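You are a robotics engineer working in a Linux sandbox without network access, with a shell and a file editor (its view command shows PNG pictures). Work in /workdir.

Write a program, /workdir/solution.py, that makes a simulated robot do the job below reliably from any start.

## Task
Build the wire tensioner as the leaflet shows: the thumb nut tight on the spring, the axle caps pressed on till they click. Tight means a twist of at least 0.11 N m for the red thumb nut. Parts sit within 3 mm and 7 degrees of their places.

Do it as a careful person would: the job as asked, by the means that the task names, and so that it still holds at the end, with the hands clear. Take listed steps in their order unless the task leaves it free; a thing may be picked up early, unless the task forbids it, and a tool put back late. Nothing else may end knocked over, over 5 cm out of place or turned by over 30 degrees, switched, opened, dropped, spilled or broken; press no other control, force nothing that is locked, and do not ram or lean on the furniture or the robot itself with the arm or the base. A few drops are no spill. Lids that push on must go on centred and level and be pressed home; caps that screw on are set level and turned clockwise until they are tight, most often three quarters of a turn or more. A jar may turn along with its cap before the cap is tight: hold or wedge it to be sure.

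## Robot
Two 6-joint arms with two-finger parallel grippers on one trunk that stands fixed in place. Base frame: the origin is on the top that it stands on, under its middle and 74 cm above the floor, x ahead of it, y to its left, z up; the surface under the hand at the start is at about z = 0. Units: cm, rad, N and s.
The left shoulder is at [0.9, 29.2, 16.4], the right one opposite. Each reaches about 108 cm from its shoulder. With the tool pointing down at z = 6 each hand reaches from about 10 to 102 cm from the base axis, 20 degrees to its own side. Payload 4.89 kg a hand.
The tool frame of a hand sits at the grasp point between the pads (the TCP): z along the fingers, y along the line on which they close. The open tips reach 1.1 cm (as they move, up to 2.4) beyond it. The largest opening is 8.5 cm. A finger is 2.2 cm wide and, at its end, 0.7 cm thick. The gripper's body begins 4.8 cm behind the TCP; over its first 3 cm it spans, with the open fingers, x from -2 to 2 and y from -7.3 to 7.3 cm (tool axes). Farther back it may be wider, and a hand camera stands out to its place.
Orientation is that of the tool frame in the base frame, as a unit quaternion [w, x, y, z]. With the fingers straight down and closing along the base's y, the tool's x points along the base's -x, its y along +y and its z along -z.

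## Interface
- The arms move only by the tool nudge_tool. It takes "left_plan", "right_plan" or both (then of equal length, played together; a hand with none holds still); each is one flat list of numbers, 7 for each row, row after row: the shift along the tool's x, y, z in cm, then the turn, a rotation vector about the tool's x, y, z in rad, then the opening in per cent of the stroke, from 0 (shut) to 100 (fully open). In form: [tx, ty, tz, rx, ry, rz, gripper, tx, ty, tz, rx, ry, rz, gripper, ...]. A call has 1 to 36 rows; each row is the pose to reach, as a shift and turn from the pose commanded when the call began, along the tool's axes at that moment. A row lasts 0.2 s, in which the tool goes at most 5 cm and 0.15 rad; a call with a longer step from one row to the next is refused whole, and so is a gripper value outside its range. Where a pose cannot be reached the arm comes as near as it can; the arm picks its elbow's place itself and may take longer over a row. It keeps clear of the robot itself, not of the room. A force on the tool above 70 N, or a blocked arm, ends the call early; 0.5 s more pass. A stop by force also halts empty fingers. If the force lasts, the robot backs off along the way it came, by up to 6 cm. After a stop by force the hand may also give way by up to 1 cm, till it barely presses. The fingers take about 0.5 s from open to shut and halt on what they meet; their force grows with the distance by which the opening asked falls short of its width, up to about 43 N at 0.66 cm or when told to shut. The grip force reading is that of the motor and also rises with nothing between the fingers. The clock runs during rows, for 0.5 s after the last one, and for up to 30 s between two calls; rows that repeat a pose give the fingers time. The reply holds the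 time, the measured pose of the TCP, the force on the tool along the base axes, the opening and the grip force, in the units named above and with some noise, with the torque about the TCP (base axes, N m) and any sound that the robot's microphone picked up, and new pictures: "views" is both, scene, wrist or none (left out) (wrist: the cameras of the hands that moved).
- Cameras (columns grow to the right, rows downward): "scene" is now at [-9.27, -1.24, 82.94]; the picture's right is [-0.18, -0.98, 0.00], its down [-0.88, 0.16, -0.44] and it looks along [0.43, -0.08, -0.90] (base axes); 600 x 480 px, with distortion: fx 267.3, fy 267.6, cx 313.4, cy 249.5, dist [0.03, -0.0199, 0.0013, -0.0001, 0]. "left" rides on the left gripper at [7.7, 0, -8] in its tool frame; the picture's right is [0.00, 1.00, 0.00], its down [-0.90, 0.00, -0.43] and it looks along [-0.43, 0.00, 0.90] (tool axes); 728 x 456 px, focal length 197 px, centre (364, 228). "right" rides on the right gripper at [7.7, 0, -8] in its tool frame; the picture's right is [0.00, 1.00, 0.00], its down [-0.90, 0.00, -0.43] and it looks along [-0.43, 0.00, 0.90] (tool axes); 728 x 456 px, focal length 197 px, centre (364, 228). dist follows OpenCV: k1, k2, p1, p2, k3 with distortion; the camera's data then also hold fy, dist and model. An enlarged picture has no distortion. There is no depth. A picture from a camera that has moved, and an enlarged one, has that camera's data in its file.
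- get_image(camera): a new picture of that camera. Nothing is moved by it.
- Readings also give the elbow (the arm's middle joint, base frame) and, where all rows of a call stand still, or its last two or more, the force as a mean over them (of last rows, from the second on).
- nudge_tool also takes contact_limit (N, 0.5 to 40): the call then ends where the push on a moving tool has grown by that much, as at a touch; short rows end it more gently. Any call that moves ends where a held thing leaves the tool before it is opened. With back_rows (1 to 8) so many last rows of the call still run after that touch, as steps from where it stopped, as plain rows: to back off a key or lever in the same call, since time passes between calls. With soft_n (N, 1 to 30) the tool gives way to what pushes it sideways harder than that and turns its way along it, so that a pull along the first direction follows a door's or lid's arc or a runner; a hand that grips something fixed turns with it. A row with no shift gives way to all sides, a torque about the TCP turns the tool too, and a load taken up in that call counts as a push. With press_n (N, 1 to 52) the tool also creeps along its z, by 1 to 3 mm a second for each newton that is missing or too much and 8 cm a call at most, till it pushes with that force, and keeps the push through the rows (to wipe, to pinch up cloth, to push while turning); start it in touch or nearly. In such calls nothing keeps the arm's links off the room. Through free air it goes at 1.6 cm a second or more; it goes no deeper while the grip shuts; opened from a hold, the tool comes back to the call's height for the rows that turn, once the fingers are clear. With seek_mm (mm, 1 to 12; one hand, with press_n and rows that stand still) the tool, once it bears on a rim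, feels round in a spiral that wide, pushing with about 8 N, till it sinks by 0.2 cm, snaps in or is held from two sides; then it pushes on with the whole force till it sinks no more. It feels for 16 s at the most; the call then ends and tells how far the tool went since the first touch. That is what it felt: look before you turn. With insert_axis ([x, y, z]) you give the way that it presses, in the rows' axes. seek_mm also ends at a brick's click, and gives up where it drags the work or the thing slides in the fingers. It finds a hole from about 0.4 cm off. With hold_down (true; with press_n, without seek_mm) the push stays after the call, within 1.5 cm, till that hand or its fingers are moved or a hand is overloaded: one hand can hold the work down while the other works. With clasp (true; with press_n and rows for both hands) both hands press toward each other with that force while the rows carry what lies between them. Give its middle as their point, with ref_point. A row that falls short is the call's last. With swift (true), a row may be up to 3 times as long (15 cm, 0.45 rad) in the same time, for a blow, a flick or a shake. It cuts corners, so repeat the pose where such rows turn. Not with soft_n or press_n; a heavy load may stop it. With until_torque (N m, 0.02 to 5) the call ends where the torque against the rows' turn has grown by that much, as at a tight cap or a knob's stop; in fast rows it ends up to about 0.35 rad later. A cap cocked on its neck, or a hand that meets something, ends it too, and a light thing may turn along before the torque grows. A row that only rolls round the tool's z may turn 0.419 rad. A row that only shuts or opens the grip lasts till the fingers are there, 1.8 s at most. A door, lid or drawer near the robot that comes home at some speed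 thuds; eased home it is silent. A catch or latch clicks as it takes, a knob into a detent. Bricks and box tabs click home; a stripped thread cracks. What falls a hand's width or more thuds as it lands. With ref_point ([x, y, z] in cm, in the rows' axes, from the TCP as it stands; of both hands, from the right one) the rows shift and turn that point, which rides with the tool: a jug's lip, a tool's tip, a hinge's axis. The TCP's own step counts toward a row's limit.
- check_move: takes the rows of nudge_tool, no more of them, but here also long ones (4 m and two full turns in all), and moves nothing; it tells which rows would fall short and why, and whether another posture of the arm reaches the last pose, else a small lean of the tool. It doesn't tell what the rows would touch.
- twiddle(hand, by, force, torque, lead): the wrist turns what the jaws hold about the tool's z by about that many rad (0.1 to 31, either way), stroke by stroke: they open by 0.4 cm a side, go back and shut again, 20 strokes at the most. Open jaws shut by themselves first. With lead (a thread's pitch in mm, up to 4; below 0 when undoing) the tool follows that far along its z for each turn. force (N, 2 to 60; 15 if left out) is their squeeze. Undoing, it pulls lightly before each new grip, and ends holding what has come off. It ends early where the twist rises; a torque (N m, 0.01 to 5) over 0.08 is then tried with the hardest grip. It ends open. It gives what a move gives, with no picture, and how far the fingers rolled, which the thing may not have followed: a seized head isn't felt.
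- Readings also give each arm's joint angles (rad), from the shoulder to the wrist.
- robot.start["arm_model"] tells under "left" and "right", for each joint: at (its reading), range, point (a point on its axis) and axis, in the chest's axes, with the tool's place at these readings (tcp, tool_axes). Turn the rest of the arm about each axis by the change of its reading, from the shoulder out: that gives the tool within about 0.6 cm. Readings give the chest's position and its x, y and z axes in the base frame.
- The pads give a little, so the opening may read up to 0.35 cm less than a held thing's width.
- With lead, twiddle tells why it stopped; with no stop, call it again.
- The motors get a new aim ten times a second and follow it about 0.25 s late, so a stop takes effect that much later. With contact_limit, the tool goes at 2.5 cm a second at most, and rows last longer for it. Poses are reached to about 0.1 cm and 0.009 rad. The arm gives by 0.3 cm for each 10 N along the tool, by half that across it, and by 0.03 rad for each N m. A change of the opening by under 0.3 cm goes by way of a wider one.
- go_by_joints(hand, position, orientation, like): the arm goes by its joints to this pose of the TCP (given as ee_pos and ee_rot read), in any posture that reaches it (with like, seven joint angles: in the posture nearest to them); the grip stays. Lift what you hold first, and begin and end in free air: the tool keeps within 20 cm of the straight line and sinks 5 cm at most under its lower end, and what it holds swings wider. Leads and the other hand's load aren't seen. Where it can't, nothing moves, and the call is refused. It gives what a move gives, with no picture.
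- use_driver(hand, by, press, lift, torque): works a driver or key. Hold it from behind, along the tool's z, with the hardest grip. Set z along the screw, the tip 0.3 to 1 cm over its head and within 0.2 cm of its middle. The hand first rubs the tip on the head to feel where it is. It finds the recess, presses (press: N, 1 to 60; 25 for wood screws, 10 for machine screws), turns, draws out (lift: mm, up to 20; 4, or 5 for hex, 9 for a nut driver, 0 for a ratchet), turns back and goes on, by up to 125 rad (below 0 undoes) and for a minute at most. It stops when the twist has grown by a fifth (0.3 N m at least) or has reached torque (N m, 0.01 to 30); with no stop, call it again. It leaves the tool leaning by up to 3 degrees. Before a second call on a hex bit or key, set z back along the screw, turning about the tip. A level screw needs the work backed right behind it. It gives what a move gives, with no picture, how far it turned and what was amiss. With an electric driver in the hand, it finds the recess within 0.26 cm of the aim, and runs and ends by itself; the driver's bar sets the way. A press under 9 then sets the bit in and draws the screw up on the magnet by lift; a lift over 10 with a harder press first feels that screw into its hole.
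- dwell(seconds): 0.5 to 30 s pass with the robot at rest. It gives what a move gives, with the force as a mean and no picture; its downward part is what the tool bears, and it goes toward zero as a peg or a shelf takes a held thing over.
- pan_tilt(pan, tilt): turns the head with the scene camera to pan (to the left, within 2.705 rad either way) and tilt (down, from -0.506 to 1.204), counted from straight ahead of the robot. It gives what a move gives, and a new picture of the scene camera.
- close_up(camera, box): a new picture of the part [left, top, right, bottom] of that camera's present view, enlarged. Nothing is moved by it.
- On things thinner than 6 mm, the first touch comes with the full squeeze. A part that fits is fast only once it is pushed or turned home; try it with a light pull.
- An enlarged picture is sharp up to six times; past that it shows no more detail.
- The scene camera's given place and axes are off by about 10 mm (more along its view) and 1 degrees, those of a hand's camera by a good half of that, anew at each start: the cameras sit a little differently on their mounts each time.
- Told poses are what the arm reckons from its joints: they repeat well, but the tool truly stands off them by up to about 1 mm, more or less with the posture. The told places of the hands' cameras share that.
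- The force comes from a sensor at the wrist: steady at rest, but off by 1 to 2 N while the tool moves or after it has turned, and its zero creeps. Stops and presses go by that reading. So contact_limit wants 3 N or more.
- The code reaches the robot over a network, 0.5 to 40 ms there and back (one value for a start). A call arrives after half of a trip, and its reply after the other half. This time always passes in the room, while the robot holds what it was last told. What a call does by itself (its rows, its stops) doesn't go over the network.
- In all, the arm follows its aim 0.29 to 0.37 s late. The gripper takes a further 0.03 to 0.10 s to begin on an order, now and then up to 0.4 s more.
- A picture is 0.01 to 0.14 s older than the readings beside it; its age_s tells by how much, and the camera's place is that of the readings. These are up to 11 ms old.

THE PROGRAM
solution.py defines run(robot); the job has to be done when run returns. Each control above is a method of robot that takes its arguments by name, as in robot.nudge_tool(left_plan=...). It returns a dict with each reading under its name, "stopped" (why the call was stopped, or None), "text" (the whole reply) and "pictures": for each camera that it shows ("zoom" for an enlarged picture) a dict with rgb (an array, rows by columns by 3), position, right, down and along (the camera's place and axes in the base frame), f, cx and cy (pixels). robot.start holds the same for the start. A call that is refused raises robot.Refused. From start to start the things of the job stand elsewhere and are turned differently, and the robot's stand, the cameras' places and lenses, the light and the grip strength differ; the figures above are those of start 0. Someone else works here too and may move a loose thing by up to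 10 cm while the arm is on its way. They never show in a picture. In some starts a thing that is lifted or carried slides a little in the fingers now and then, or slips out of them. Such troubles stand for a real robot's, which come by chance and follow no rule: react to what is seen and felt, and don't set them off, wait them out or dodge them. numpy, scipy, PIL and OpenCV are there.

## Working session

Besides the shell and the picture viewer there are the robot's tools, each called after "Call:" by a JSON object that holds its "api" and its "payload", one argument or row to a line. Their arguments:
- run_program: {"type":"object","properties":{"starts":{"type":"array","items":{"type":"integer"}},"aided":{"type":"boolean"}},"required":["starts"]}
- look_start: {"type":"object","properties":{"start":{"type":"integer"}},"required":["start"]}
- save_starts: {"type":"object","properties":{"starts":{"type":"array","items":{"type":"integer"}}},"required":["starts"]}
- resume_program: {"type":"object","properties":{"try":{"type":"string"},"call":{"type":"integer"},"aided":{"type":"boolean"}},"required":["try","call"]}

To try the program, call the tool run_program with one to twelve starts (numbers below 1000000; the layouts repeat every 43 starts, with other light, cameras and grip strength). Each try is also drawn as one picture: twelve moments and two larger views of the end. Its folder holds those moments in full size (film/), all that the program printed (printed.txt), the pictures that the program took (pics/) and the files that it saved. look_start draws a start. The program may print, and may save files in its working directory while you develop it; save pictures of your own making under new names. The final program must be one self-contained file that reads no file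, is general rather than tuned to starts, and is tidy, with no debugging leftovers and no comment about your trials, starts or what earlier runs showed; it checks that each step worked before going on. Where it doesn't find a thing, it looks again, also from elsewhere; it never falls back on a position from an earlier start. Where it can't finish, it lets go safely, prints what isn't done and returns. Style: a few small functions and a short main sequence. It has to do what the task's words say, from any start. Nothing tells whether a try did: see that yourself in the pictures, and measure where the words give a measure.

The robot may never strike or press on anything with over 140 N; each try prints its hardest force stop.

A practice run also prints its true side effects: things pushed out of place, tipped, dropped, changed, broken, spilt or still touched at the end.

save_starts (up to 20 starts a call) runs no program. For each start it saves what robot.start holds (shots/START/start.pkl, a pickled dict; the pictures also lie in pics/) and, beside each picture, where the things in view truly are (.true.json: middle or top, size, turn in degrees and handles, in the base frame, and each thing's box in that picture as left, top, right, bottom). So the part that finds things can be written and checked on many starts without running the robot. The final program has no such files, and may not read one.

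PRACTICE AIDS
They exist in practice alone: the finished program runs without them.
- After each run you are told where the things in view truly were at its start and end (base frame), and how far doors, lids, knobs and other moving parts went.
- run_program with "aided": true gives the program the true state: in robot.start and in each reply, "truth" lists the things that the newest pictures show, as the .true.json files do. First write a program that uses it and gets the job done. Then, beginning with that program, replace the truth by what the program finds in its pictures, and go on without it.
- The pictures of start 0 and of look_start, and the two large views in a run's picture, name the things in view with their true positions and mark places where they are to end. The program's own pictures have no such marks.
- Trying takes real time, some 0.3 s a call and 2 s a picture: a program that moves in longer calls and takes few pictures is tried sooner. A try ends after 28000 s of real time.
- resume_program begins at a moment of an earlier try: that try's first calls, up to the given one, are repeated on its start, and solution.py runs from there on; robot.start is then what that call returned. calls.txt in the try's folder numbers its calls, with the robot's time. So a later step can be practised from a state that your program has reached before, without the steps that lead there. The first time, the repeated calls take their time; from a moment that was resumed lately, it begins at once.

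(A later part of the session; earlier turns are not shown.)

```bash
cd /workdir && cat src/e_finding.py src/f_planning.py
```

```text
# ---------------------------------------------------------------- finding things

CELL = 0.1
COLOURS = ("red", "yellow", "dark", "beige", "steel")
LIKELY, SURE = 0.15, 0.42


def table_colour(view):
    pixels = view.rgb.reshape(-1, 3)
    red, green, blue = pixels.T
    return np.median(pixels[(green > 1.12 * red) & (green > 1.03 * blue) & (green > 40)], 0)


def search(shape, T, views, half, yaws, blur, keep=4):
    """The poses near T, standing on the table, at which the shape fits the views best."""
    steps = np.arange(-half, half + 0.01, blur * 1.5)
    shifts, found = grid(steps, steps, [0]), []
    for yaw in yaws:
        scores = match(shape, T @ about(Z, yaw), views, blur, shifts)
        found.append((scores.max(), pose(shifts[scores.argmax()]) @ T @ about(Z, yaw)))
    found.sort(key=lambda entry: -entry[0])
    return [fit(shape, T, views, 3 * blur, (2, 2, 0, 0, 0, 0.2)) for _, T in found[:keep]]


def find_fixture(shape, T, views, half=10.0):
    poses = search(shape, T, views, half, np.linspace(-0.6, 0.6, 17), 0.4)
    return max((Thing(shape, T, match(shape, T, views, 0.12)[0]) for T in poses), key=lambda thing: thing.score)


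def ground(fixtures, points):
    """The height of the surface under the points: the table, a board or the plate."""
    height = np.zeros(len(points))
    for thing in fixtures:
        slab = thing.solids[0]
        if thing.shape is not LEAFLET:
            over = slab.distance(points * [1, 1, 0] + slab.T[2, 3] * Z) <= 0
            height[over] = slab.T[2, 3] + slab.half[2]
    return height


def widened(mask, reach):
    size = 2 * round(reach / CELL) + 1
    return cv2.dilate(mask.astype(np.uint8), cv2.getStructuringElement(cv2.MORPH_ELLIPSE, (size, size))) > 0


def hull(mask):
    cells = np.zeros(mask.shape, np.uint8)
    if mask.any():
        cv2.fillConvexPoly(cells, cv2.convexHull(cv2.findNonZero(mask.astype(np.uint8))), 1)
    return cells > 0


def smoothed(image, reach):
    return cv2.GaussianBlur(image.astype(np.float32), (0, 0), reach / CELL)


class Chart:
    """A view laid flat on the table round a place; for each colour, where it shows and where it could."""

    def __init__(self, view, middle, half, fixtures, known):
        xs, ys = (np.arange(middle[k] - half[k], middle[k] + half[k], CELL) for k in (0, 1))
        self.view, self.eye = view, place_of(view.camera)
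        self.points = np.stack(np.broadcast_arrays(xs[:, None], ys, 0.0), -1)
        soft = cv2.GaussianBlur(view.rgb, (0, 0), max(0.7, 0.06 * view.scale(middle)))
        red, green, blue = np.log((sample(soft, view.project(self.points)) + 3) / (view.arm.table + 3)).transpose(2, 0, 1)
        light, warm, cool = (red + green + blue) / 3, red - green, blue - green
        slabs = [thing.solids[0] for thing in fixtures if thing.shape is not LEAFLET]
        table = ~self.shadow(slabs)
        tops = self.shadow([Solid(slab.T @ pose(slab.half * Z), slab.half * [1, 1, 0] + 0.02) for slab in slabs])
        off_table = ~hull(~widened(table & ((np.hypot(warm, cool) > 0.12) | (light < -0.6)), 0.5))
        covered = off_table | ~view.frames(self.points) | self.shadow(view.gripper + MAST + BASES + FAR_CORNERS)
        uprights = self.shadow([solid for solid in solids_of([*fixtures, *known]) if solid not in slabs])
        plain = ~widened(covered | uprights, 0.4) & ~(widened(~table, 0.3) & widened(~tops, 0.3))
        sharp = np.hypot(*np.gradient(smoothed(light, 0.06), CELL)) * ~widened(~plain, 0.1)
        self.open = {"dark": plain, "beige": plain, "steel": plain}
        for colour in ("red", "yellow"):
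            alike = [thing for thing in known if thing.shape.colour == colour]
            leaflet = [thing for thing in fixtures if thing.shape is LEAFLET]
            self.open[colour] = ~widened(covered | self.shadow(solids_of(alike + leaflet)), 0.4)
        self.masks = {"red": warm > 0.8, "yellow": (cool < -0.35) & (warm > 0.15),
                      "dark": (light < -0.35) & (cool > 0.07),
                      "beige": (warm - cool > 0.145) & (warm < 0.45) & (cool > -0.15) & (light > -0.4),
                      "steel": ~widened(~widened(plain & ((sharp > 0.55) | (table & (warm > 0.13))), 0.5), 0.5)}

    def shadow(self, solids):
        """The cells that the solids hide."""
        cells = np.zeros(self.points.shape[:2], np.uint8)
        for solid in solids:
            points = corners(solid, 2 + int(solid.half[2])) - self.eye
            points = points[points[:, 2] < -1]
            flat = (self.eye - points * self.eye[2] / points[:, 2:] - self.points[0, 0])[:, 1::-1]
            if len(flat):
                cv2.fillConvexPoly(cells, cv2.convexHull(np.int32(flat * 16 / CELL)), 1, shift=4)
        return cells > 0

    def near(self, point, reach):
        return norm(self.points - point, axis=-1) < reach

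    def lifted(self, point, height):
        """The point at that height on the line of sight to a point of the table."""
        return point + (self.eye - point) * height / self.eye[2]

    def agreement(self, thing, mask):
        """How well the mask fills the thing's outline and ends there, from 0 to 1."""
        inside, free = self.shadow(thing.solids), self.open[thing.shape.colour]
        margin = 0.6 if thing.shape.colour == "steel" else 0.2
        around = widened(inside, margin + 0.4) & ~widened(inside, margin)
        fill, spill = ((mask & cells & free).sum() / ((cells & free).sum() + 10) for cells in (inside, around))
        return min(fill / 0.8, 1) * (1 - spill / 2)


def attitudes(kind):
    """Groups of ways in which a part may rest: upright, on the edge of something, upside down and lying."""
    ends = [UPRIGHT] if kind.reversible else [UPRIGHT, INVERTED]
    if not kind.is_round:
        return [*(about(Z, circle(24)[:12]) @ end for end in ends),
                *(about(Z, circle(24)) @ LYING @ about(Z, roll) for roll in (0, np.pi / 2))]
    return [*(end[None] for end in ends), *(about(Z, circle(8)) @ about(Y, 0.4) @ end for end in ends),
            about(Z, circle(20)[:10 * len(ends)]) @ LYING]


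def rest_height(kind, T):
    return -(kind.corners @ T[2, :3]).min()


def settled(kind, T, views, fixtures):
    """The pose put flat on the ground and fitted there, where it nearly is so."""
    if kind.is_round:
        T = pose(place_of(T), np.arctan2(T[1, 2], T[0, 2]) * Z) @ about(Y, tilt_of(T))
    face = np.round(T[2, :3] * 0.51)
    flat = T @ pose(turn=np.cross(face, T[2, :3]))
    flat[2, 3] = rest_height(kind, flat) + ground(fixtures, place_of(T)[None])[0]
    level = np.ptp(ground(fixtures, apply(T, 1.2 * kind.corners))) == 0
    if face @ T[2, :3] < np.cos(0.25 if level else 0.11) or abs(flat[2, 3] - T[2, 3]) > 0.5:
        return T
    return fit(kind, flat, views, 0.25, (1, 1, 0, 0, 0, 0.2), others=solids_of(fixtures))


def rough_fit(kind, T, chart, views):
    """The pose shifted across and along the chart's line of sight to where it fits best, and how well."""
    across = grid(*[np.linspace(-1, 1, 11)] * 2, [0])
    T = pose(across[match(kind, T, [chart.view], 0.14, across).argmax()]) @ T
    along = np.outer([0, -0.3, 0.3, -0.6, 0.6, -0.9, 0.9], unit(chart.eye - place_of(T)))
    scores = match(kind, T, views, 0.12, along) - 0.03 * norm(along, axis=1)
    return Thing(kind, pose(along[scores.argmax()]) @ T, scores.max())


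def likelihood(kind, T, fixtures):
    """Less than 1 for a pose that is off the ground, sunk into it or upside down."""
    points = apply(T, kind.corners)
    afloat = (points[:, 2] - ground(fixtures, points)).min()
    doubt = (0.3 if afloat > 0 else 0.6) * (1 - np.exp(-(afloat / 0.5) ** 2))
    return (1 - doubt) * (0.9 if tilt_of(T) > 2.4 and not kind.reversible else 1)


def best_first(things):
    return sorted(things, key=lambda thing: -thing.score)


def locate(kind, chart, mask, seed, views, fixtures):
    """The part of that kind which fits best at a seed of the chart's mask."""
    for _ in range(4):
        seed = chart.points[mask & chart.near(seed, kind.height / 4 + kind.radius + 0.5)].mean(0)
    blocks = [solid for solid in solids_of(fixtures) if solid.distance(seed) < 8]
    floor, things = ground(fixtures, chart.lifted(seed, 1.5)[None])[0], []
    for group in attitudes(kind):
        poses = [pose(chart.lifted(seed, floor + rest_height(kind, T))) @ T for T in group]
        for rough in best_first(rough_fit(kind, T, chart, views) for T in poses)[:2]:
            T = fit(kind, rough.T, views, 0.35, (0.5, 0.5, 0.2, 0.2, 0.2, 0.2), others=blocks)
            T = settled(kind, T, views, fixtures)
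            score = match(kind, T, views, 0.04, others=blocks)[0] * likelihood(kind, T, fixtures)
            things.append(Thing(kind, T, score * chart.agreement(Thing(kind, T), mask)))
    return best_first(things)[0]


def distinct(things):
    """The things without those that lie within a surer one, the surest first."""
    kept = []
    for thing in best_first(things):
        if distance(solids_of(kept), thing.place) > 0.3:
            kept.append(thing)
    return kept


def find_parts(charts, kinds, fixtures):
    """The parts that the charts show, the surest first."""
    found = []
    for colour, chart in itertools.product(COLOURS, charts):
        choice = [kind for kind in kinds if kind.colour == colour]
        sure = [thing for thing in found if thing.score > SURE or thing.shape.colour == colour]
        mask = chart.masks[colour] & chart.open[colour] & ~widened(chart.shadow(solids_of(sure)), 0.5)
        for _ in range(6 if choice else 0):
            density = smoothed(mask, 0.4)
            if density.max() < 0.55:
                break
            seed = chart.points.reshape(-1, 3)[density.argmax()]
            views = [c.view for c in charts if c is chart or c.view.shows(chart.lifted(seed, 1.2)[None])[0]]
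            thing = best_first(locate(kind, chart, mask, seed, views, fixtures) for kind in choice)[0]
            mask = mask & ~chart.near(seed, 1.2)
            if thing.score > LIKELY:
                found.append(thing)
                mask &= ~widened(chart.shadow(thing.solids), 0.5)
    return distinct(found)

# ---------------------------------------------------------------- planning moves and grasps

TABLE = box(400, 400, -10, 0)
SPARE_GAP, HOVER, MOST_LEAN = 1.0, 4.0, 1.1
Plan = namedtuple("Plan", "cost hold width")


class Bench:
    """The two arms, and what is known of the things on the table."""

    def __init__(self, robot):
        self.arms = [Arm(robot, name) for name in SIDES]
        self.arm = None
        self.furniture, self.loose, self.done = [], [], []
        self.last_seen = None  # where the part now wanted last was
        self.tried = Counter()  # how often each way of fetching it has been tried

    @property
    def other_arm(self):
        return self.arms[self.arm is self.arms[0]]

    @property
    def fixtures(self):
        return ([] if self.arm.plate is None else [Thing(PLATE, self.arm.plate)]) + self.furniture

    @property
    def fitted(self):
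        return [Thing(step.kind, step.pose(self.arm.plate, step.seat)) for step in self.done]

    @property
    def wanted(self):
        return [kind for kind in KINDS if any(step.kind is kind for step in STEPS[len(self.done):])]

    def obstacles(self, but=None):
        things = [*self.fixtures, *self.fitted, *self.loose]
        return [TABLE, *MAST, *FAR_CORNERS, *solids_of(thing for thing in things if thing is not but)]


def gap_to(solids, balls):
    """The least gap between each set of balls and the solids."""
    points = balls[..., :3].reshape(-1, 3)
    middle, reach = (points.max(0) + points.min(0)) / 2, norm(np.ptp(points, axis=0)) / 2 + balls[..., 3].max() + 2
    near = [solid for solid in solids if solid.distance(middle) < reach]
    return (distance(near, balls[..., :3]) - balls[..., 3]).min(-1)


def room(arm, T, gap, solids, held=None):
    """How much more room the arm has at each tool pose than it needs."""
    posture, parked = Posture(arm.side, T), Posture(-arm.side, polar_pose(-arm.side, *PARKED)[None])
    tips = finger_balls(gap)
    if held is not None:
        tips = np.concatenate([tips, np.pad(apply(held.T, held.shape.corners), ((0, 0), (0, 1)))])
    hand, upper = in_base(T, hand_balls(gap)), posture.upper_balls()
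    moving = np.concatenate([hand, posture.lower_balls()], 1)
    open_hand = in_base(T, np.concatenate([finger_balls(FULL_GAP), hand_balls(FULL_GAP)]))
    gaps = [gap_to(solids, in_base(T, tips)) - 0.1, gap_to(solids, moving) - 0.3, gap_to(solids, upper) - 1,
            gap_to(GUARDS, np.concatenate([open_hand, moving], 1)), ball_gaps(hand, upper) - 1,
            54 - (np.abs(hand[..., 1]) + hand[..., 3]).max(1),
            ball_gaps(moving, np.concatenate([parked.upper_balls(), parked.lower_balls()], 1)) - 1]
    return np.min([*gaps, posture.leeway], 0)


def awkwardness(arm, T, spare):
    """A cost for tool poses that lean, have little room, or are far round from the present one."""
    roll = Posture(arm.side, T).roll
    swing = np.abs(roll - Posture(arm.side, arm.tool[None]).roll)
    return tilt_of(T @ DOWN) + 0.5 * np.maximum(1 - spare, 0) + 0.05 * swing + np.maximum(np.abs(roll) - 2.4, 0)


def routes(start, goal):
    """Lists of way points from start to goal, the shortest first."""
    options = [[goal]]
    for height in (0, 9, 13.5, 19, 27, 36):
        up, over = raised(start, height), raised(goal, height)
        level = max(up[2, 3], over[2, 3])
        options += [[up, over, goal], [raised(up, level), raised(over, level), goal]]
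        for x, y in grid((17, 26, 35), np.linspace(start[1, 3], goal[1, 3], 3) * 0.8):
            between = [pose([x, y, level], yaw_of(T @ DOWN) * Z) @ DOWN for T in (up, over)]
            options += [[up, *some, over, goal] for some in (between[:1], between[1:], between)]
    return sorted(options, key=lambda way: norm(np.diff(place_of(np.array([start, *way])), axis=0), axis=1).sum())


def joined(side, start, way, step):
    ends = [start, *way]
    return np.concatenate([line(side, a, b, step) for a, b in zip(ends, way) if b is way[-1] or not np.allclose(a, b)])


def clear_routes(bench, goal):
    """The clear routes to the goal, roomy ones first, each with the length of step that suits it."""
    arm, solids, tight = bench.arm, bench.obstacles(), []
    gap = max(arm.opening, arm.read("finger_gap"))
    at_start, at_goal = room(arm, np.array([arm.tool, goal]), gap, solids, arm.held)
    for way in routes(arm.tool, goal) if at_goal > -0.05 else []:
        path = joined(arm.side, arm.tool, way, 1.5)
        from_start, to_goal = (norm(place_of(path - end), axis=1) for end in (arm.tool, goal))
        need = np.minimum(min(at_start, 0) + 0.15 * from_start, 0.15 * to_goal)
        spare = room(arm, path, gap, solids, arm.held) + 0.05
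        if (spare >= np.minimum(need, 1)).all():
            yield way, 2.5 if arm.held else 4.0
        elif (spare >= np.minimum(need, 0)).all():
            tight.append((way, 2.0))
    yield from tight


def travel(bench, goal, then=()):
    """Takes the hand to the goal by a clear way, if there is one from which it can also reach the further poses."""
    arm = bench.arm
    arm.missed.append(goal)
    for way, step in itertools.islice(clear_routes(bench, goal), 3):
        if arm.can_follow([*joined(arm.side, arm.tool, way, 1.5), *then]):
            arm.follow(joined(arm.side, arm.tool, way, step))
            arm.missed.pop()
            return True
    return False


def go_to_one(bench, poses, costs):
    """Takes the hand to the cheapest of the poses that it can get to."""
    arm = bench.arm
    spare = room(arm, poses, arm.opening, bench.obstacles(), arm.held)
    costs = costs + awkwardness(arm, poses, spare)
    choice = (poses[n] for n in np.argsort(costs) if spare[n] > 0.3 and not arm.has_missed(poses[n]))
    if not any(travel(bench, T) for T in itertools.islice(choice, 8)):
        raise NoWay(f"the {arm.name} arm finds no way")


def holds(kind):
    """For each width across which a part can be held: tool poses in the part's frame, and their costs."""
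    across = 0.4 if kind is GUIDE else 0.8 * kind.radius
    ways = [(*kind.band, about(Z, circle(24 if kind.is_round else 2)), 0),
            (kind.height, -across, across, about(X, np.array([-1, 1]) * np.pi / 2), 3)]
    if kind is GUIDE:
        ways.append((1.1, 0.2, 1.3, about(Z, np.array([-1, 1]) * np.pi / 2), 1))
    if kind is DISC:
        ways.append((2 * kind.radius, -0.7, -0.35, about(Z, circle(24)), 3))
    for width, low, high, frames, extra in ways:
        pitch, aside, depth = grid(circle(24), np.linspace(-1.05, 1.05, 7), np.arange(-0.6, 1.1, 0.1)).T
        along = np.linspace(low - high, high - low, 21) / 2
        inside = depth[:, None] + np.outer(np.cos(pitch), along)
        on_pad = (inside > 0.05) & (np.abs(aside[:, None] + np.outer(np.sin(pitch), along)) < FINGER_HALF_WIDTH - 0.1)
        contact = on_pad.mean(1) * (high - low)
        cost = extra + 3 * np.maximum(1 - contact / min(high - low, 1.3), 0) + np.abs(aside)
        good = (contact > 0.3) & ((inside.min(1) < 0.05) | (depth < 0.45))
        tools = DOWN @ about(Y, pitch) @ pose(np.outer(-aside, X) + np.outer(depth - tip_reach(width), Z))
        yield width, products(pose((low + high) / 2 * Z), frames, tools[good]), np.tile(cost[good], len(frames))


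def placings(bench, arm, targets, hold, width, but=None):
    """Those poses for a held part at which the hand has room, with their costs, the best first."""
    tools = targets @ hold
    level = (tilt_of(tools @ DOWN) < MOST_LEAN) & (np.abs(tools[:, 2, 1]) < 0.4)
    if not level.any():
        return []
    targets, tools, solids = targets[level], tools[level], bench.obstacles(but)
    spare = np.min([room(arm, pose(up * Z) @ tools, gap, solids)
                    for up, gap in ((0, width), (0, width + SPARE_GAP), (7, width + SPARE_GAP))], 0)
    wide = gap_to(solids, in_base(pose(0.3 * Z) @ tools, finger_balls(width + 2 * SPARE_GAP) * [1.5, 1, 1, 1]))
    costs = awkwardness(arm, tools, np.minimum(wide, 1)) + tilt_of(tools @ DOWN)
    return [(costs[n], targets[n]) for n in np.argsort(costs) if spare[n] >= 0]


def grasps(part, targets, solids):
    """The holds for which the fingers have room round the part, and which could set it like the targets."""
    ups = np.unique(targets[:, 2, :3].round(3), axis=0)
    for width, poses, costs in holds(part.shape):
        tools = part.T @ poses
        lean, later_lean = tilt_of(tools @ DOWN), np.arccos(np.clip(-poses[:, :3, 2] @ ups.T, -1, 1)).min(1)
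        good = (np.maximum(lean, later_lean) < MOST_LEAN) & (np.abs(tools[:, 2, 1]) < 0.55)
        if good.any():
            poses, tools, costs = poses[good], tools[good], (costs + lean + 2 * later_lean)[good]
            clear = np.minimum(gap_to(solids, in_base(tools, finger_balls(width))),
                               gap_to(solids + part.solids, in_base(tools, finger_balls(width + SPARE_GAP))))
            wide = gap_to(solids, in_base(tools, finger_balls(width + 2 * SPARE_GAP) * [1.3, 1, 1, 1]))
            costs = costs + 1.5 * (wide < 0.1) + 0.5 * (clear < 0.17)
            yield from (Plan(costs[n], poses[n], width) for n in np.flatnonzero(clear > 0.11))


def plans(bench, arm, part, targets):
    """Grasps of the part from which the arm can take it to one of the targets, roughly the best first."""
    solids, placeable = bench.obstacles(part), {}
    options = sorted(grasps(part, targets, solids), key=lambda plan: plan.cost)
    for first in range(0, len(options), 200):
        batch = options[first:first + 200]
        tools, gap = part.T @ np.array([plan.hold for plan in batch]), max(plan.width for plan in batch) + SPARE_GAP
        low, middle, high = (room(arm, pose(up * Z) @ tools, gap, solids) for up in (0.3, 2, HOVER))
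        costs = [plan.cost for plan in batch] + awkwardness(arm, tools, middle)
        for n in np.argsort(costs):
            if min(low[n], high[n]) < 0 or arm.has_missed(pose(HOVER * Z) @ tools[n]):
                continue
            _, hold, width = batch[n]
            seat_in_hand = (width, *inv(hold)[:3, 2:].round(2).ravel())
            if seat_in_hand not in placeable:
                placeable[seat_in_hand] = bool(placings(bench, arm, targets, hold, width, part))
            if placeable[seat_in_hand]:
                yield Plan(costs[n], hold, width)


def free_places(bench, arm, but=None):
    """A few level places, well clear of other things and handy for the arm."""
    places, patch = grid(np.arange(14, 41, 2), np.arange(-30, 31, 2), [0]), grid(*[np.arange(-5, 6)] * 2, [0])
    places[:, 2] = ground(bench.fixtures, places)
    points, spread = places[:, None] + patch, norm(patch, axis=1)
    uneven = ground(bench.fixtures, points.reshape(-1, 3)).reshape(len(places), -1) != places[:, 2:]
    blocked = uneven | (distance(bench.obstacles(but), points + 0.5 * Z) < 0.45)
    clear = np.where(blocked, spread, 6).min(1)
    costs = 0.04 * np.abs(arm.range_to(places) - 52) + 0.02 * norm(places - place_of(arm.tool), axis=1) - clear
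    costs += 9 * (places[:, 2] > 1) + 0.4 * np.maximum(16 - distance(bench.obstacles(but), places + 20 * Z), 0)
    chosen = []
    for place in places[np.argsort(costs)]:
        if len(chosen) < 3 and all(norm(place - other) > 9 for other in chosen):
            chosen.append(place)
    return np.array(chosen)


def resting_poses(bench, arm, kind, attitude, but=None):
    """Poses in which a part can be set down at a free place; a lying one points sideways, where a hand can lean."""
    headings = [0] if kind.is_round and not tilt_of(attitude) else grid([-1, 1], [1.2, 1.57, 1.94]).prod(1)
    turns = products(about(Z, headings), attitude, kind.symmetries)
    places = free_places(bench, arm, but) + (rest_height(kind, turns[0]) + 0.05) * Z
    return products(pose(places), turns)
```

```bash
cd /workdir && cat src/g_job.py; cat mk.sh; cat dev/spy.py
```

```text
# ---------------------------------------------------------------- the steps of the leaflet

class Step(namedtuple("Step", "kind at mouth seat")):
    """A part, the post that it goes on, and the heights of its foot at the post's mouth and on its seat."""

    @property
    def entered(self):
        """With its foot below this height the part is on the post."""
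        return self.mouth - (0.42 if self.kind is NUT else 0.5)

    def pose(self, plate, foot):
        return plate @ pose([*self.at, foot + self.kind.height / 2])

    def targets(self, plate):
        """The poses in which the hand may let go of the part."""
        foot = self.entered - 0.1 if self.kind in (NUT, CAP) else self.seat + 0.2
        return self.pose(plate, foot) @ self.kind.symmetries


STEPS = [Step(GUIDE, SOCKET, SOCKET_TOP, PLATE_TOP),
         Step(FELT, STUD, STUD_TOP, SEAT_TOP),
         Step(FELT, STUD, STUD_TOP, SEAT_TOP + 0.9),
         Step(DISC, STUD, STUD_TOP, SEAT_TOP + 1.8),
         Step(SPRING, STUD, STUD_TOP, SEAT_TOP + 3.0),
         Step(NUT, STUD, STUD_TOP, SEAT_TOP + 4.8),
         Step(LARGE_PULLEY, MIDDLE_AXLE, AXLE_TOP, COLLAR_TOP),
         Step(SMALL_PULLEY, CORNER_AXLE, AXLE_TOP, COLLAR_TOP),
         Step(CAP, MIDDLE_AXLE, AXLE_TOP, COLLAR_TOP + 1.3),
         Step(CAP, CORNER_AXLE, AXLE_TOP, COLLAR_TOP + 1.3)]
NUT_TORQUE, NUT_LEAD, CAP_FORCE = 0.2, 1.0, 20
ATTEMPTS = 7


# ---------------------------------------------------------------- looking round

def use(bench, arm):
    """Makes that arm the working one and parks the other."""
    if bench.arm is not arm:
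        if bench.arm:
            travel(bench, polar_pose(bench.arm.side, *READY))
            bench.arm.park()
        bench.arm = arm
        arm.unpark()


def find_plate(arm):
    """The plate's rough pose, from high above it."""
    arm.table = table_colour(arm.view())
    views = [arm.view([25, 0, 0], 24)]
    poses = search(PLATE, pose([24, 0, 0]), views, 17, circle(36), 0.35, keep=8)
    poses = [fit(PLATE, T, views, 0.6, (2, 2, 2, 0, 0, 0.2)) for T in poses]
    return max(poses, key=lambda T: match(PLATE, T, views, 0.08)[0])


def fit_mount(arm, views):
    """Fits the plate's pose and the camera's mount together to views from several sides."""
    shifts, places = grid(*[np.linspace(-4, 4, 21)] * 2, np.linspace(-3, 3, 7)), []
    for view in views:
        T = pose(shifts[match(PLATE, arm.plate, [view], 0.3, shifts).argmax()]) @ arm.plate
        places.append(place_of(fit(PLATE, T, [view], 0.8, (1, 1, 1, 0, 0, 0.05))))
    equations = np.vstack([np.hstack([np.eye(3, 2), -view.told[:3, :3]]) for view in views])
    x, y, *offset = np.linalg.lstsq(equations, np.ravel(places), rcond=None)[0]

    def model(numbers):
        plate = pose([x + numbers[0], y + numbers[1], 0], (yaw_of(arm.plate) + numbers[2]) * Z)
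        return plate, pose(offset + numbers[3:6], numbers[6:])

    spread = [1, 1, 0.1, 1, 1, 1, 0.02, 0.02, 0.02]
    arm.plate, arm.mount = refine(PLATE, views, model, spread, np.geomspace(1.2, 0.05, 14))


def tip_error(arm):
    """How far along the tool's x the camera shows the finger tips off their place."""
    arm.grip(2.0)
    view, errors = arm.view(apply(arm.tool, 2 * Z), 3), np.linspace(-0.3, 0.3, 31)
    edge = grid([TIP_EDGE], [-1.5, -1.4, -1.3, -1.2, 1.2, 1.3, 1.4, 1.5], [tip_reach(2.0)])
    pixels = view.project(apply(view.tool, edge + errors[:, None, None] * X))
    arm.grip(FULL_GAP)
    return errors[view.slope(pixels, Y[:2], 1.0).mean(1).argmax()]


def calibrate(bench, rough):
    """Finds the plate's pose and the camera's mount from six sides; tells whether they fit."""
    arm, middle, views = bench.arm, place_of(rough) * [1, 1, 0] + 1.5 * Z, []
    arm.plate, arm.mount = pose(middle * [1, 1, 0], yaw_of(rough) * Z), np.eye(4)
    for yaw, pitch, back in ((1.5, 0, 2), (0, 0.45, -2), (0, 0, 2), (0, -0.3, 3), (-1.6, 0, 2), (-3, 0, 2)):
        if travel(bench, pose(middle, arm.side * yaw * Z) @ DOWN @ about(Y, pitch) @ pose([-back, 0, -12.5])):
            views.append(arm.view(middle, 9.5))
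    if len(views) < 4:
        return False
    fit_mount(arm, views)
    arm.near_error = tip_error(arm)
    return min(match(PLATE, arm.plate, [view], 0.03)[0] for view in views) > 0.3


def find_furniture(bench):
    """Finds the boards and the leaflet round the plate."""
    arm = bench.arm
    go_to_one(bench, products(pose(grid([27, 31], [-6, 0, 6], [32, 36])), DOWN), 0)
    views = [arm.view()]
    found = [find_fixture(shape, arm.plate @ pose(place), views, 12)
             for shape, place in ((BRAKE_BOARD, -21.5 * X), (PULLEY_BOARD, 21.5 * X), (LEAFLET, 25 * Y))]
    bench.furniture = [thing for thing in found if thing.score > 0.25 or thing.shape is LEAFLET]


def track_plate(bench):
    """Finds the plate anew from where the hand is, since it may have been shifted."""
    arm, others = bench.arm, solids_of(bench.fitted + bench.arm.load)
    views = [arm.view(place_of(arm.plate) + 2 * Z, 9)]
    T = fit(PLATE, arm.plate, views, 0.4, (0.3, 0.3, 0, 0, 0, 0.03), others=others)
    lost = match(PLATE, T, views, 0.04, others=others)[0] < 0.25
    if lost:
        arm.straight(raised(arm.tool, 26))
        T = find_fixture(PLATE, arm.plate, [arm.view(place_of(arm.plate), 20)], 12).T
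    if lost or norm(place_of(T - arm.plate)) > 0.3:
        bench.other_arm.plate = T
    arm.plate = T
    if lost:
        raise Trouble("the plate is not where it was")


def renew(bench, looks, half):
    """Renews what is known of the parts round places, from pairs of a place and a view of it."""
    views = [view for _, view in looks]
    bench.furniture = [thing if thing.shape is LEAFLET else
                       Thing(thing.shape, fit(thing.shape, thing.T, views, 0.3, (0.2, 0.2, 0, 0, 0, 0.02)))
                       for thing in bench.furniture]
    charts = [Chart(view, place, half, bench.fixtures, bench.fitted) for place, view in looks]
    unseen = [thing for thing in bench.loose
              if not any((np.abs(thing.place - place)[:2] < np.subtract(half, 3)).all() for place, _ in looks)]
    bench.loose = distinct(find_parts(charts, bench.wanted, bench.fixtures) + unseen)


def survey(bench, side, shift=0.0):
    """Looks over the left or the right half of the table."""
    looks = []
    for x, station in ((44, 40), (23, 26), (2, 15)):
        offsets = grid([0, 5, 10], side * np.array([0, -7, -14, -21]), [0, 5])
        poses = pose(offsets + [station, side * (24 + shift), 30]) @ about(Z, shift / 20) @ DOWN
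        go_to_one(bench, poses, norm(offsets, axis=1))
        looks += [(place, bench.arm.view(place, 13)) for place in grid([x], side * np.array([13.5, 40.5]), [0])]
    renew(bench, looks, (13, 17))


def look_at(bench, place, heights, radius, apart_from=()):
    """A view of a place from above, with the camera well away from where it was for the other views."""
    arm = bench.arm
    leans = pose(turn=grid([0, -0.5, 0.5], [0, 0.3, -0.3, 0.6, 0.9], [0]))
    poses = products(pose(place), about(Z, circle(16)), DOWN, leans, pose(grid([-2], [0], np.negative(heights))))
    eyes = place_of(poses @ CAMERA)
    costs = 0.1 * norm(place_of(poses) - place, axis=1)
    costs += 5 * hidden(eyes, place + Z, solids_of(bench.fixtures + bench.fitted) + MAST + BASES)
    for view in apart_from:
        costs += 0.5 * np.maximum(11 - norm((eyes - place_of(view.camera))[:, :2], axis=1), 0)
    arm.opening = FULL_GAP
    go_to_one(bench, poses, costs)
    return arm.view(place, radius)


def look_closely(bench, place):
    """Renews what is known of the parts round a place from two near views, and returns these."""
    try:
        views = [look_at(bench, place, [7, 10, 14], 7.5)]
    except NoWay:
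        use(bench, bench.other_arm)
        views = [look_at(bench, place, [7, 10, 14, 20], 7.5)]
    views.append(look_at(bench, place, [7, 10, 14, 20], 7.5, views))
    renew(bench, [(place, view) for view in views], (8, 8))
    return views


def use_handy_arm(bench, place):
    """Changes arms if the place is too near to the working arm's base or too far from it."""
    mine, other = (abs(arm.range_to(place) - 55) for arm in (bench.arm, bench.other_arm))
    if mine > max(28, other):
        use(bench, bench.other_arm)


def searches(bench):
    """Looks round where the wanted part last was, at doubtful finds, and over the table from ever new places."""
    if bench.last_seen is not None:
        yield renew(bench, [(bench.last_seen, look_at(bench, bench.last_seen, [20, 25], 16))], (17, 17))
    for shift in (-6, 6, 0, -12):
        for side in (-bench.arm.side, bench.arm.side):
            yield survey(bench, side, shift)
        for doubtful in [thing for thing in bench.loose if thing.score < SURE][:3]:
            use_handy_arm(bench, doubtful.place)
            yield look_closely(bench, doubtful.place)
        use(bench, bench.other_arm)
        find_furniture(bench)


def inspect(bench, kind):
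    """A part of that kind as seen closely from two sides, and the views."""
    misled = []
    for _ in itertools.chain([None], searches(bench)):
        while guesses := [thing for thing in bench.loose if thing.shape is kind
                          and all(norm(thing.place - place) > 1.5 for place in misled)]:
            bench.last_seen = place = best_first(guesses)[0].place
            if not bench.tried:
                use_handy_arm(bench, place)
            views = look_closely(bench, place)
            for part in bench.loose:
                if part.shape is kind and norm(part.place - place) < 4 and part.score > 0.22:
                    bench.loose = [thing for thing in bench.loose
                                   if thing.shape is not kind or thing.score >= min(part.score, SURE)]
                    return part, views
            misled.append(place)
    raise Trouble(f"no {kind.name} is to be seen")


def foot_height(bench, step):
    """The height at which a view from where the hand is shows the step's part on its post, or None."""
    arm, kind = bench.arm, step.kind
    track_plate(bench)
    T, blocks = step.pose(arm.plate, step.seat), solids_of([*bench.fixtures, *bench.fitted])
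    views = [arm.view(place_of(T) + Z, 4)]
    lifts = np.arange(-0.2, step.mouth - step.seat + 0.2, 0.05)
    scores = match(kind, T, views, 0.06, np.outer(lifts, Z), blocks)
    return step.seat + lifts[scores.argmax()] if scores.max() > 0.3 else None


# ---------------------------------------------------------------- handling the parts

def check_held(arm):
    if abs(arm.read("finger_gap") - arm.span) > 0.4:
        raise Trouble(f"the {arm.held.shape.name} is not held as it should be")


def measure_held(arm):
    """Finds anew how the part sits between the fingers; returns how far it has slid."""
    kind, before = arm.held.shape, arm.held.T
    check_held(arm)
    view = arm.view(arm.load[0].place, 3.6)
    view.told = pose(-arm.near_error * view.tool[:3, 0]) @ view.told
    shifts, tried = grid(np.linspace(-1.2, 1.2, 17), [0], np.linspace(-0.6, 0.6, 5)), []
    for turn in (0, -0.25, 0.25):
        T = view.tool @ pose(place_of(before), turn * Y) @ pose(-place_of(before)) @ before
        scores = match(kind, T, [view], 0.1, shifts @ view.tool[:3, :3].T) - 0.1 * norm(shifts, axis=1)
        tried.append(pose(view.tool[:3, :3] @ shifts[scores.argmax()]) @ T)
    poses = [fit(kind, T, [view], 0.3, (0.3, 0.03, 0.1, 0, 0.05, 0), view.tool) for T in [view.tool @ before, *tried]]
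    scores = [match(kind, T, [view], 0.04)[0] for T in poses]
    best = 0 if scores[0] > 0.75 * arm.held.score else np.argmax(np.multiply(scores, [1.3, 1.2, 1, 1]))
    arm.held = Thing(kind, inv(view.tool) @ poses[best], scores[best])
    return norm(apply(arm.held.T, kind.corners) - apply(before, kind.corners), axis=1).max()


def close_on(arm, kind, T, width):
    """Shuts the fingers on a part at that pose."""
    arm.grip(0)
    if abs(arm.read("finger_gap") - width) > 0.4:
        arm.grip(width + SPARE_GAP)
        raise Trouble(f"the fingers did not shut on the {kind.name} as they should")
    between = inv(arm.tool) @ T
    arm.held, arm.span = Thing(kind, pose(-between[1, 3] * Y) @ between, 0.55), width


def pick_up(bench, part, views, targets):
    """Takes the part in a grasp that suits the targets."""
    arm, kind = bench.arm, part.shape
    for plan in itertools.islice(plans(bench, arm, part, targets), 10):
        arm.opening = plan.width + SPARE_GAP
        if travel(bench, pose(HOVER * Z) @ part.T @ plan.hold, then=[part.T @ plan.hold]):
            break
    else:
        raise NoWay(f"there is no way to the {kind.name}")
    blocks, view = solids_of(bench.fixtures), arm.view(part.place, 3.2)
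    T = fit(kind, part.T, [*views, view], 0.15, (0.1, 0.1, 0.02, 0.01, 0.01, 0.02), others=blocks)
    if match(kind, T, [view], 0.05, others=blocks)[0] < 0.5 * match(kind, T, views, 0.05, others=blocks)[0]:
        raise Trouble(f"the {kind.name} has been moved")
    arm.straight(pose(2.5 * Z) @ T @ plan.hold)
    if arm.feel_to(T @ plan.hold) > 0.3:
        raise Trouble(f"the fingers met something beside the {kind.name}")
    if arm.reply["stopped"]:
        arm.straight(pose(0.15 * Z) @ arm.tool)
    close_on(arm, kind, T, plan.width)
    bench.loose.remove(part)
    arm.straight(pose(HOVER * Z) @ arm.tool, 1.0)
    measure_held(arm)


def carry_over(bench, targets, above):
    """Carries the held part to so far above the best of the targets, and returns that target."""
    arm = bench.arm
    for _ in range(3):
        hold = inv(arm.held.T)
        for _, target in placings(bench, arm, targets, hold, arm.span)[:8]:
            if travel(bench, pose(above * Z) @ target @ hold, then=[target @ hold]):
                break
        else:
            break
        if measure_held(arm) < 0.35:
            return target
    raise NoWay(f"there is no way to carry the {arm.held.shape.name}")


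def let_go(arm, height):
    """Opens the fingers and lifts their tips to that height."""
    arm.grip(max(arm.read("finger_gap"), 1.0) + SPARE_GAP)
    arm.held = None
    arm.straight(raised(arm.tool, height + tip_reach(arm.opening)), 1.5)


def set_down(bench, targets):
    """Sets the held part down at one of the targets."""
    arm = bench.arm
    target = carry_over(bench, targets, 3)
    arm.feel_to(pose(-0.5 * Z) @ target @ inv(arm.held.T), 3)
    arm.straight(pose(0.1 * Z) @ arm.tool)
    bench.loose += arm.load
    bench.last_seen = place_of(target)
    let_go(arm, target[2, 3] + 5)


def best_way(bench, part, step):
    """The arm to take the part with, and either None for straight to its post or poses to set it down in first."""
    best, tipped = (np.inf, None, None, None), about(Y, 1.22) if part.shape is DISC else LYING
    stages = (0, None), (2, UPRIGHT), (8, tipped), (14, INVERTED)
    for (extra, attitude), arm in itertools.product(stages, (bench.arm, bench.other_arm)):
        way = arm.name, extra
        extra += 0.6 * (arm is not bench.arm) + 0.5 * bench.tried[way] ** 2
        if extra < best[0]:
            stage = None if attitude is None else resting_poses(bench, arm, part.shape, attitude, part)
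            plan = next(plans(bench, arm, part, step.targets(arm.plate) if stage is None else stage), None)
            if plan and extra + plan.cost < best[0]:
                best = extra + plan.cost, way, arm, stage
    if best[1] is None:
        raise NoWay(f"there is no way to take the {part.shape.name}")
    return best[1:]


def fetch(bench, step):
    """Picks up the step's part in a grasp in which it can be put on, setting it down in between if need be."""
    for _ in range(7):
        part, views = inspect(bench, step.kind)
        way, arm, stage = best_way(bench, part, step)
        bench.tried[way] += 1 if arm is bench.arm else 0.5
        if arm is not bench.arm:
            use(bench, arm)
        elif stage is None:
            return pick_up(bench, part, views, step.targets(arm.plate))
        else:
            pick_up(bench, part, views, stage)
            set_down(bench, stage)
    raise Trouble(f"the {step.kind.name} does not come into a fit grasp")


def foot_of(arm):
    return arm.load[0].place[2] - arm.held.shape.height / 2


def push_home(arm, step):
    """Pushes the held part down its post, a cap till it clicks, and lets go of it."""
    if step.kind is CAP:
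        arm.press(CAP_FORCE)
    elif step.kind is not NUT and foot_of(arm) > step.seat + 0.2:
        arm.press(14)
    let_go(arm, step.mouth + 2.5)


def put_on(bench, step):
    """Lowers the held part on to its post, feeling for the hole if it does not slide on at once."""
    arm, kind = bench.arm, step.kind
    for _ in range(3):
        targets = step.targets(arm.plate)
        start = step.pose(arm.plate, step.mouth + 1.2)
        spin = inv(targets[0]) @ carry_over(bench, targets, start[2, 3] - targets[0, 2, 3])
        track_plate(bench)
        arm.straight(step.pose(arm.plate, step.mouth + 0.4) @ spin @ inv(arm.held.T))
        check_held(arm)
        arm.feel_to(step.pose(arm.plate, step.seat - 0.4) @ spin @ inv(arm.held.T))
        for options in ({}, {"seek_mm": 5}):
            check_held(arm)
            if foot_of(arm) > step.entered:
                arm.press(8, **options)
        check_held(arm)
        if foot_of(arm) < step.entered:
            return push_home(arm, step)
        arm.straight(pose(1.4 * Z) @ arm.tool)
    raise Trouble(f"the {kind.name} does not go on")


def over_post(bench, step):
    """Brings the open hand upright over the step's post; returns the height of the part there, or None."""
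    arm, kind = bench.arm, step.kind
    arm.opening = gap = kind.band[0] + SPARE_GAP
    spins = about(Z, circle(16 if kind.is_round else 2))
    lowest, poses = (products(arm.plate @ pose([*step.at, tips + tip_reach(gap)]), spins, DOWN)
                     for tips in (step.seat + kind.height - 0.6, step.mouth + 3))
    swings = about(Z, np.array([-1.6, 0, 1.6] if kind is NUT else [0]))
    cramped = np.any([room(arm, lowest @ swing, gap, bench.obstacles()) < 0 for swing in swings], 0)
    go_to_one(bench, poses, 3.0 * cramped)
    return foot_height(bench, step)


def reach_round(arm, step, foot):
    """Lowers the open fingers round the step's part where it is on its post; returns the part's pose."""
    kind = step.kind
    T = step.pose(arm.plate, foot)
    tips = max(kind.height / 2 + kind.band[1] + 0.25, kind.height - 1.0)
    place = apply(arm.plate, [*step.at, foot + tips + tip_reach(kind.band[0])])
    if arm.feel_to(pose(place, yaw_of(arm.tool @ DOWN) * Z) @ DOWN) > 0.4:
        raise Trouble(f"the fingers do not get round the {kind.name}")
    return T


def tighten(bench, step):
    """Turns the nut down the stud until it is tight on the spring."""
    arm, foot = bench.arm, over_post(bench, step)
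    for _ in range(8):
        if foot is None:
            raise Trouble("the thumb nut is not on the stud")
        reach_round(arm, step, foot)
        stopped = arm.call("twiddle", hand=arm.name, by=25, force=15, torque=NUT_TORQUE, lead=NUT_LEAD)
        foot = foot_height(bench, step)
        if stopped and "torque" in stopped and foot and foot < step.seat + 0.3:
            return let_go(arm, step.mouth + 2.5)
    raise Trouble("the thumb nut does not come tight")


def make_fast(bench, step, clicks):
    """Sees to it that the part on its post is down on its seat, and a cap clicked on."""
    arm, foot = bench.arm, foot_height(bench, step)
    if foot is None or foot > step.seat + 0.45 or (step.kind is CAP and arm.clicks == clicks):
        foot = over_post(bench, step)
        if foot is not None and (foot > step.seat + 0.45 or step.kind is CAP):
            close_on(arm, step.kind, reach_round(arm, step, foot), step.kind.band[0])
            push_home(arm, step)
            foot = foot_height(bench, step)
    if foot is None or foot > step.seat + 0.45:
        raise Trouble(f"the {step.kind.name} does not sit in its place")


def build(bench, step):
    """Fetches the step's part, unless an earlier attempt has left it on its post, puts it on and makes it fast."""
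    clicks = bench.arm.clicks
    if not bench.tried or over_post(bench, step) is None:
        fetch(bench, step)
        clicks = bench.arm.clicks
        put_on(bench, step)
        bench.last_seen = apply(bench.arm.plate, [*step.at, 0])
    if step.kind is NUT:
        tighten(bench, step)
    else:
        make_fast(bench, step, clicks)
    bench.done.append(step)
    bench.loose = [thing for thing in bench.loose if thing.shape in bench.wanted or thing.score > SURE]
    bench.tried, bench.last_seen = Counter(), None
    for arm in bench.arms:
        arm.missed.clear()


def recover(bench):
    """Frees the hand and lifts it; a part that it still holds is set down."""
    arm = bench.arm
    if arm.held:
        bench.last_seen = arm.load[0].place * [1, 1, 0]
    if arm.held and arm.read("finger_gap") > 0.3:
        kind, arm.span = arm.held.shape, arm.read("finger_gap")
        try:
            arm.straight(raised(arm.tool, 14))
            upright = resting_poses(bench, arm, kind, UPRIGHT)
            set_down(bench, upright if placings(bench, arm, upright, inv(arm.held.T), arm.span) else
                     resting_poses(bench, arm, kind, LYING))
        except Trouble:
            if arm.held and arm.read("finger_gap") > 0.3:
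                arm.feel_to(pose(-arm.tool[2, 3] * Z) @ arm.tool, 4)
                bench.last_seen = arm.load[0].place * [1, 1, 0]
    let_go(arm, 11)


def get_bearings(bench, arm):
    """Has the arm find the plate, measure its camera by it, and survey the half of the table across from it."""
    use(bench, arm)
    for place in ([27, 0, 32], [33, 8, 34], [22, -8, 34]):
        arm.straight(raised(arm.tool, 30))
        arm.straight(pose(place) @ DOWN)
        if calibrate(bench, find_plate(arm)):
            find_furniture(bench)
            return survey(bench, -arm.side)
    raise Trouble("the plate is not to be found")


def persist(bench, job, argument):
    """Tries a job several times, freeing the hand after each setback; tells whether it got done."""
    for _ in range(ATTEMPTS):
        try:
            job(bench, argument)
            return True
        except Trouble as trouble:
            print("setback:", trouble)
        with suppress(Trouble):
            recover(bench)
    return False


def run(robot):
    bench = Bench(robot)
    for arm in bench.arms:
        with suppress(Trouble):
            arm.park()
    if all(persist(bench, get_bearings, arm) for arm in bench.arms):
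        all(persist(bench, build, step) for step in STEPS)
    with suppress(Trouble):
        travel(bench, polar_pose(bench.arm.side, *READY))
    left = [step.kind.name for step in STEPS[len(bench.done):]]
    print("not done: " + ", ".join(left) if left else "the wire tensioner is built")
#!/bin/bash
# ./mk.sh        -> solution.py with dev logging;  ./mk.sh final -> clean
if [ "$1" = final ]; then cat src/*.py > solution.py; else cat src/*.py $1 dev/spy.py > solution.py; fi
python3 -m py_compile solution.py && rm -rf __pycache__

import pickle,time,traceback,functools
LOG=[]; EV=[]; TRUTH=[]; LOGF=open('log.txt','w'); ST=dict(n=0,t=0,stack=[],bench=None,t0=time.time())
np.set_printoptions(precision=2,suppress=True,linewidth=200)
KN={'felt pad':FELT,'brake spring':SPRING,'red thumb nut':NUT,'large wire pulley':LARGE_PULLEY,'small wire pulley':SMALL_PULLEY,'pressure disc':DISC,'axle cap':CAP,'wire guide':GUIDE}
def say(*a): print('%3d %4d'%(ST['n'],ST['t']),*a,file=LOGF,flush=True)
def fx(b): return dict(plate=b.arm.plate,furn=[([BRAKE_BOARD,PULLEY_BOARD,LEAFLET].index(t.shape),t.T) for t in b.furniture],done=len(b.done),loose=[(KINDS.index(t.shape),t.T,t.score) for t in b.loose])
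_View=View
class View(_View):
    def __init__(s,pic,arm):
        _View.__init__(s,pic,arm); b=ST['bench']
        s.pic=dict(pic,rgb=cv2.imencode('.png',pic['rgb'],[cv2.IMWRITE_PNG_COMPRESSION,1])[1],hand=arm.name,gap=arm.read('finger_gap'),mount=arm.mount.copy(),table=arm.table,n=len(LOG),call=ST['n'],tag='/'.join(ST['stack']),truth=ST.get('truth'),
            held=arm.held and (KINDS.index(arm.held.shape),arm.held.T),bench=b and b.arm and fx(b)); LOG.append(s.pic); ST['view']=s
class Spy:
    def __init__(s,robot): s.robot=robot
    def __getattr__(s,n):
        if n in('start','Refused'): return getattr(s.robot,n)
        def f(**k):
            ST['n']+=1; r=getattr(s.robot,n)(**k); ST['t']=r.get('t',ST['t'])
            if r.get('truth') and r.get('pictures'): ST['truth']=r['truth']
            L=[l for l in r['text'].split('\n') if l.startswith('heard') or 'since the first' in l or (n=='twiddle' and 'rad' in l)]
            if n=='check_move' and 'every row' not in r['text']: say('   check:',r['text'][:230].replace('\n',' '))
            elif r.get('stopped') or L:
                m=(r.get('stopped') or '').split('; the commanded')[0].replace('the force on the tool changed by as much as was asked','touch').replace('stopped in ','')
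                h=[x for x in SIDES if x+'_plan' in k or k.get('hand')==x]
                say('   ',n[:7],[x for x in k if not x.endswith('_plan') and x!='insert_axis'],m[:110],*L,r[h[0]+'_ee_pos'] if h else '')
            return r
        return f
def terr(f,truth):
    c=[t for t in truth or [] if KN.get(t['name']) is f.shape and norm(f.place-t['centre'])<2.5]
    if not truth: return ''
    if not c: return 'FALSE'
    t=min(c,key=lambda t:norm(f.place-t['centre'])); return 'err %s true tilt %d'%(f.place-t['centre'],t['tilt'])
def show(f,truth=None): return '%s %.2f %s tilt %d %s'%(f.shape.name,f.score,f.place.round(1),np.degrees(tilt_of(f.T)),terr(f,truth))
def traced(name,after=None,before=None):
    g=globals()[name]
    @functools.wraps(g)
    def f(*a,**k):
        ST['stack'].append(name); x=before and before(*a,**k)
        try: r=g(*a,**k)
        except Trouble as e:
            if not hasattr(e,'told'): e.told=1; say('!! TROUBLE in','/'.join(ST['stack']),':',e)
            raise
        finally: ST['stack'].pop()
        if after: after(r,x,*a,**k)
        return r
    globals()[name]=f
def _renew(r,x,b,looks,half):
    truth=[t for _,v in looks for t in v.pic['truth'] or []]; EV.append(dict(views=[v.pic['n'] for _,v in looks],places=[p for p,_ in looks],half=half,bench=x[1],stack=list(ST['stack'])))
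    say('  renew #%d'%(len(EV)-1),ST['stack'][-1],'%.1fs'%(time.time()-x[2]),' | '.join(show(f,truth) for f in b.loose if not any(f is o for o in x[0])))
traced('renew',_renew,lambda b,*a:(list(b.loose),fx(b),time.time()))
traced('calibrate',lambda r,x,b,rough:say('calibrate',b.arm.name,r,place_of(rough),place_of(b.arm.plate),'%.3f'%yaw_of(b.arm.plate),place_of(b.arm.mount),'tip %.2f'%b.arm.near_error))
traced('find_furniture',lambda r,x,b:say('furniture',[(t.place[:2].round(1).tolist(),round(np.degrees(yaw_of(t.T))),round(float(t.score),2)) for t in b.furniture]))
traced('use',lambda r,x,b,a:x is a or say('use',a.name),lambda b,a:b.arm)
traced('build',None,lambda b,s:say('=====',s.kind.name,'real %d'%(time.time()-ST['t0'])))
traced('travel',lambda r,x,b,goal,**k:r or say('   no route to',place_of(goal).round(0)))
def _pick(r,x,b,part,*a):
    h=b.arm.held; say('  pick',h and (h.place,'pitch %d'%np.degrees(tilt_of(h.T@DOWN)),'lean %d'%np.degrees(tilt_of(b.arm.tool@DOWN)),'gap',b.arm.read('finger_gap')))
traced('pick_up',_pick)
traced('measure_held',lambda r,x,a:say('  held %.2f'%r,a.held.place-x.place,turn_of(a.held.T@inv(x.T)),'%.2f'%a.held.score,'pic',len(LOG)-1),lambda a:a.held)
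def _track(r,x,b):
    v=ST['view']; say('  plate',place_of(b.arm.plate-x)[:2],'%.3f'%(yaw_of(b.arm.plate)-yaw_of(x)),'%.2f'%match(PLATE,b.arm.plate,[v],0.04,others=solids_of(b.fitted+b.arm.load))[0],'pic',len(LOG)-1)
traced('track_plate',_track,lambda b:b.arm.plate)
traced('best_way',lambda r,x,*a:say('  way',r[0],'%.1fs'%(time.time()-x)),lambda *a:time.time())
_match=match
def match(*a,**k):
    r=_match(*a,**k); ST['score']=r.max(); return r
traced('foot_height',lambda r,x,b,s:say('  foot',r and round(r-s.seat,2),'%.2f'%ST['score'],'pic',len(LOG)-1))
for _n in "find_plate survey inspect put_on tighten recover set_down carry_over over_post make_fast fetch".split():
    if _n in globals(): traced(_n)
def _home(a,s):
    d=apply(inv(a.tool),apply(a.plate,[*s.at,a.load[0].place[2]]))-a.held.place; say('  in',s.kind.name,'foot %.2f'%(foot_of(a)-s.seat),'post-part',d)
traced('push_home',None,_home)
_Bench=Bench
class Bench(_Bench):
    def __init__(s,r): _Bench.__init__(s,r); ST['bench']=s
_run=globals().get('devrun',run)
def run(robot):
    try: _run(Spy(robot))
    except Exception: say(traceback.format_exc()); print('CRASH',traceback.format_exc()[-300:])
    finally:
        b=ST['bench']; say('END done',b and len(b.done),'real %d'%(time.time()-ST['t0']),'pics',len(LOG)); pickle.dump((LOG,EV),open('log.pkl','wb'))
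```

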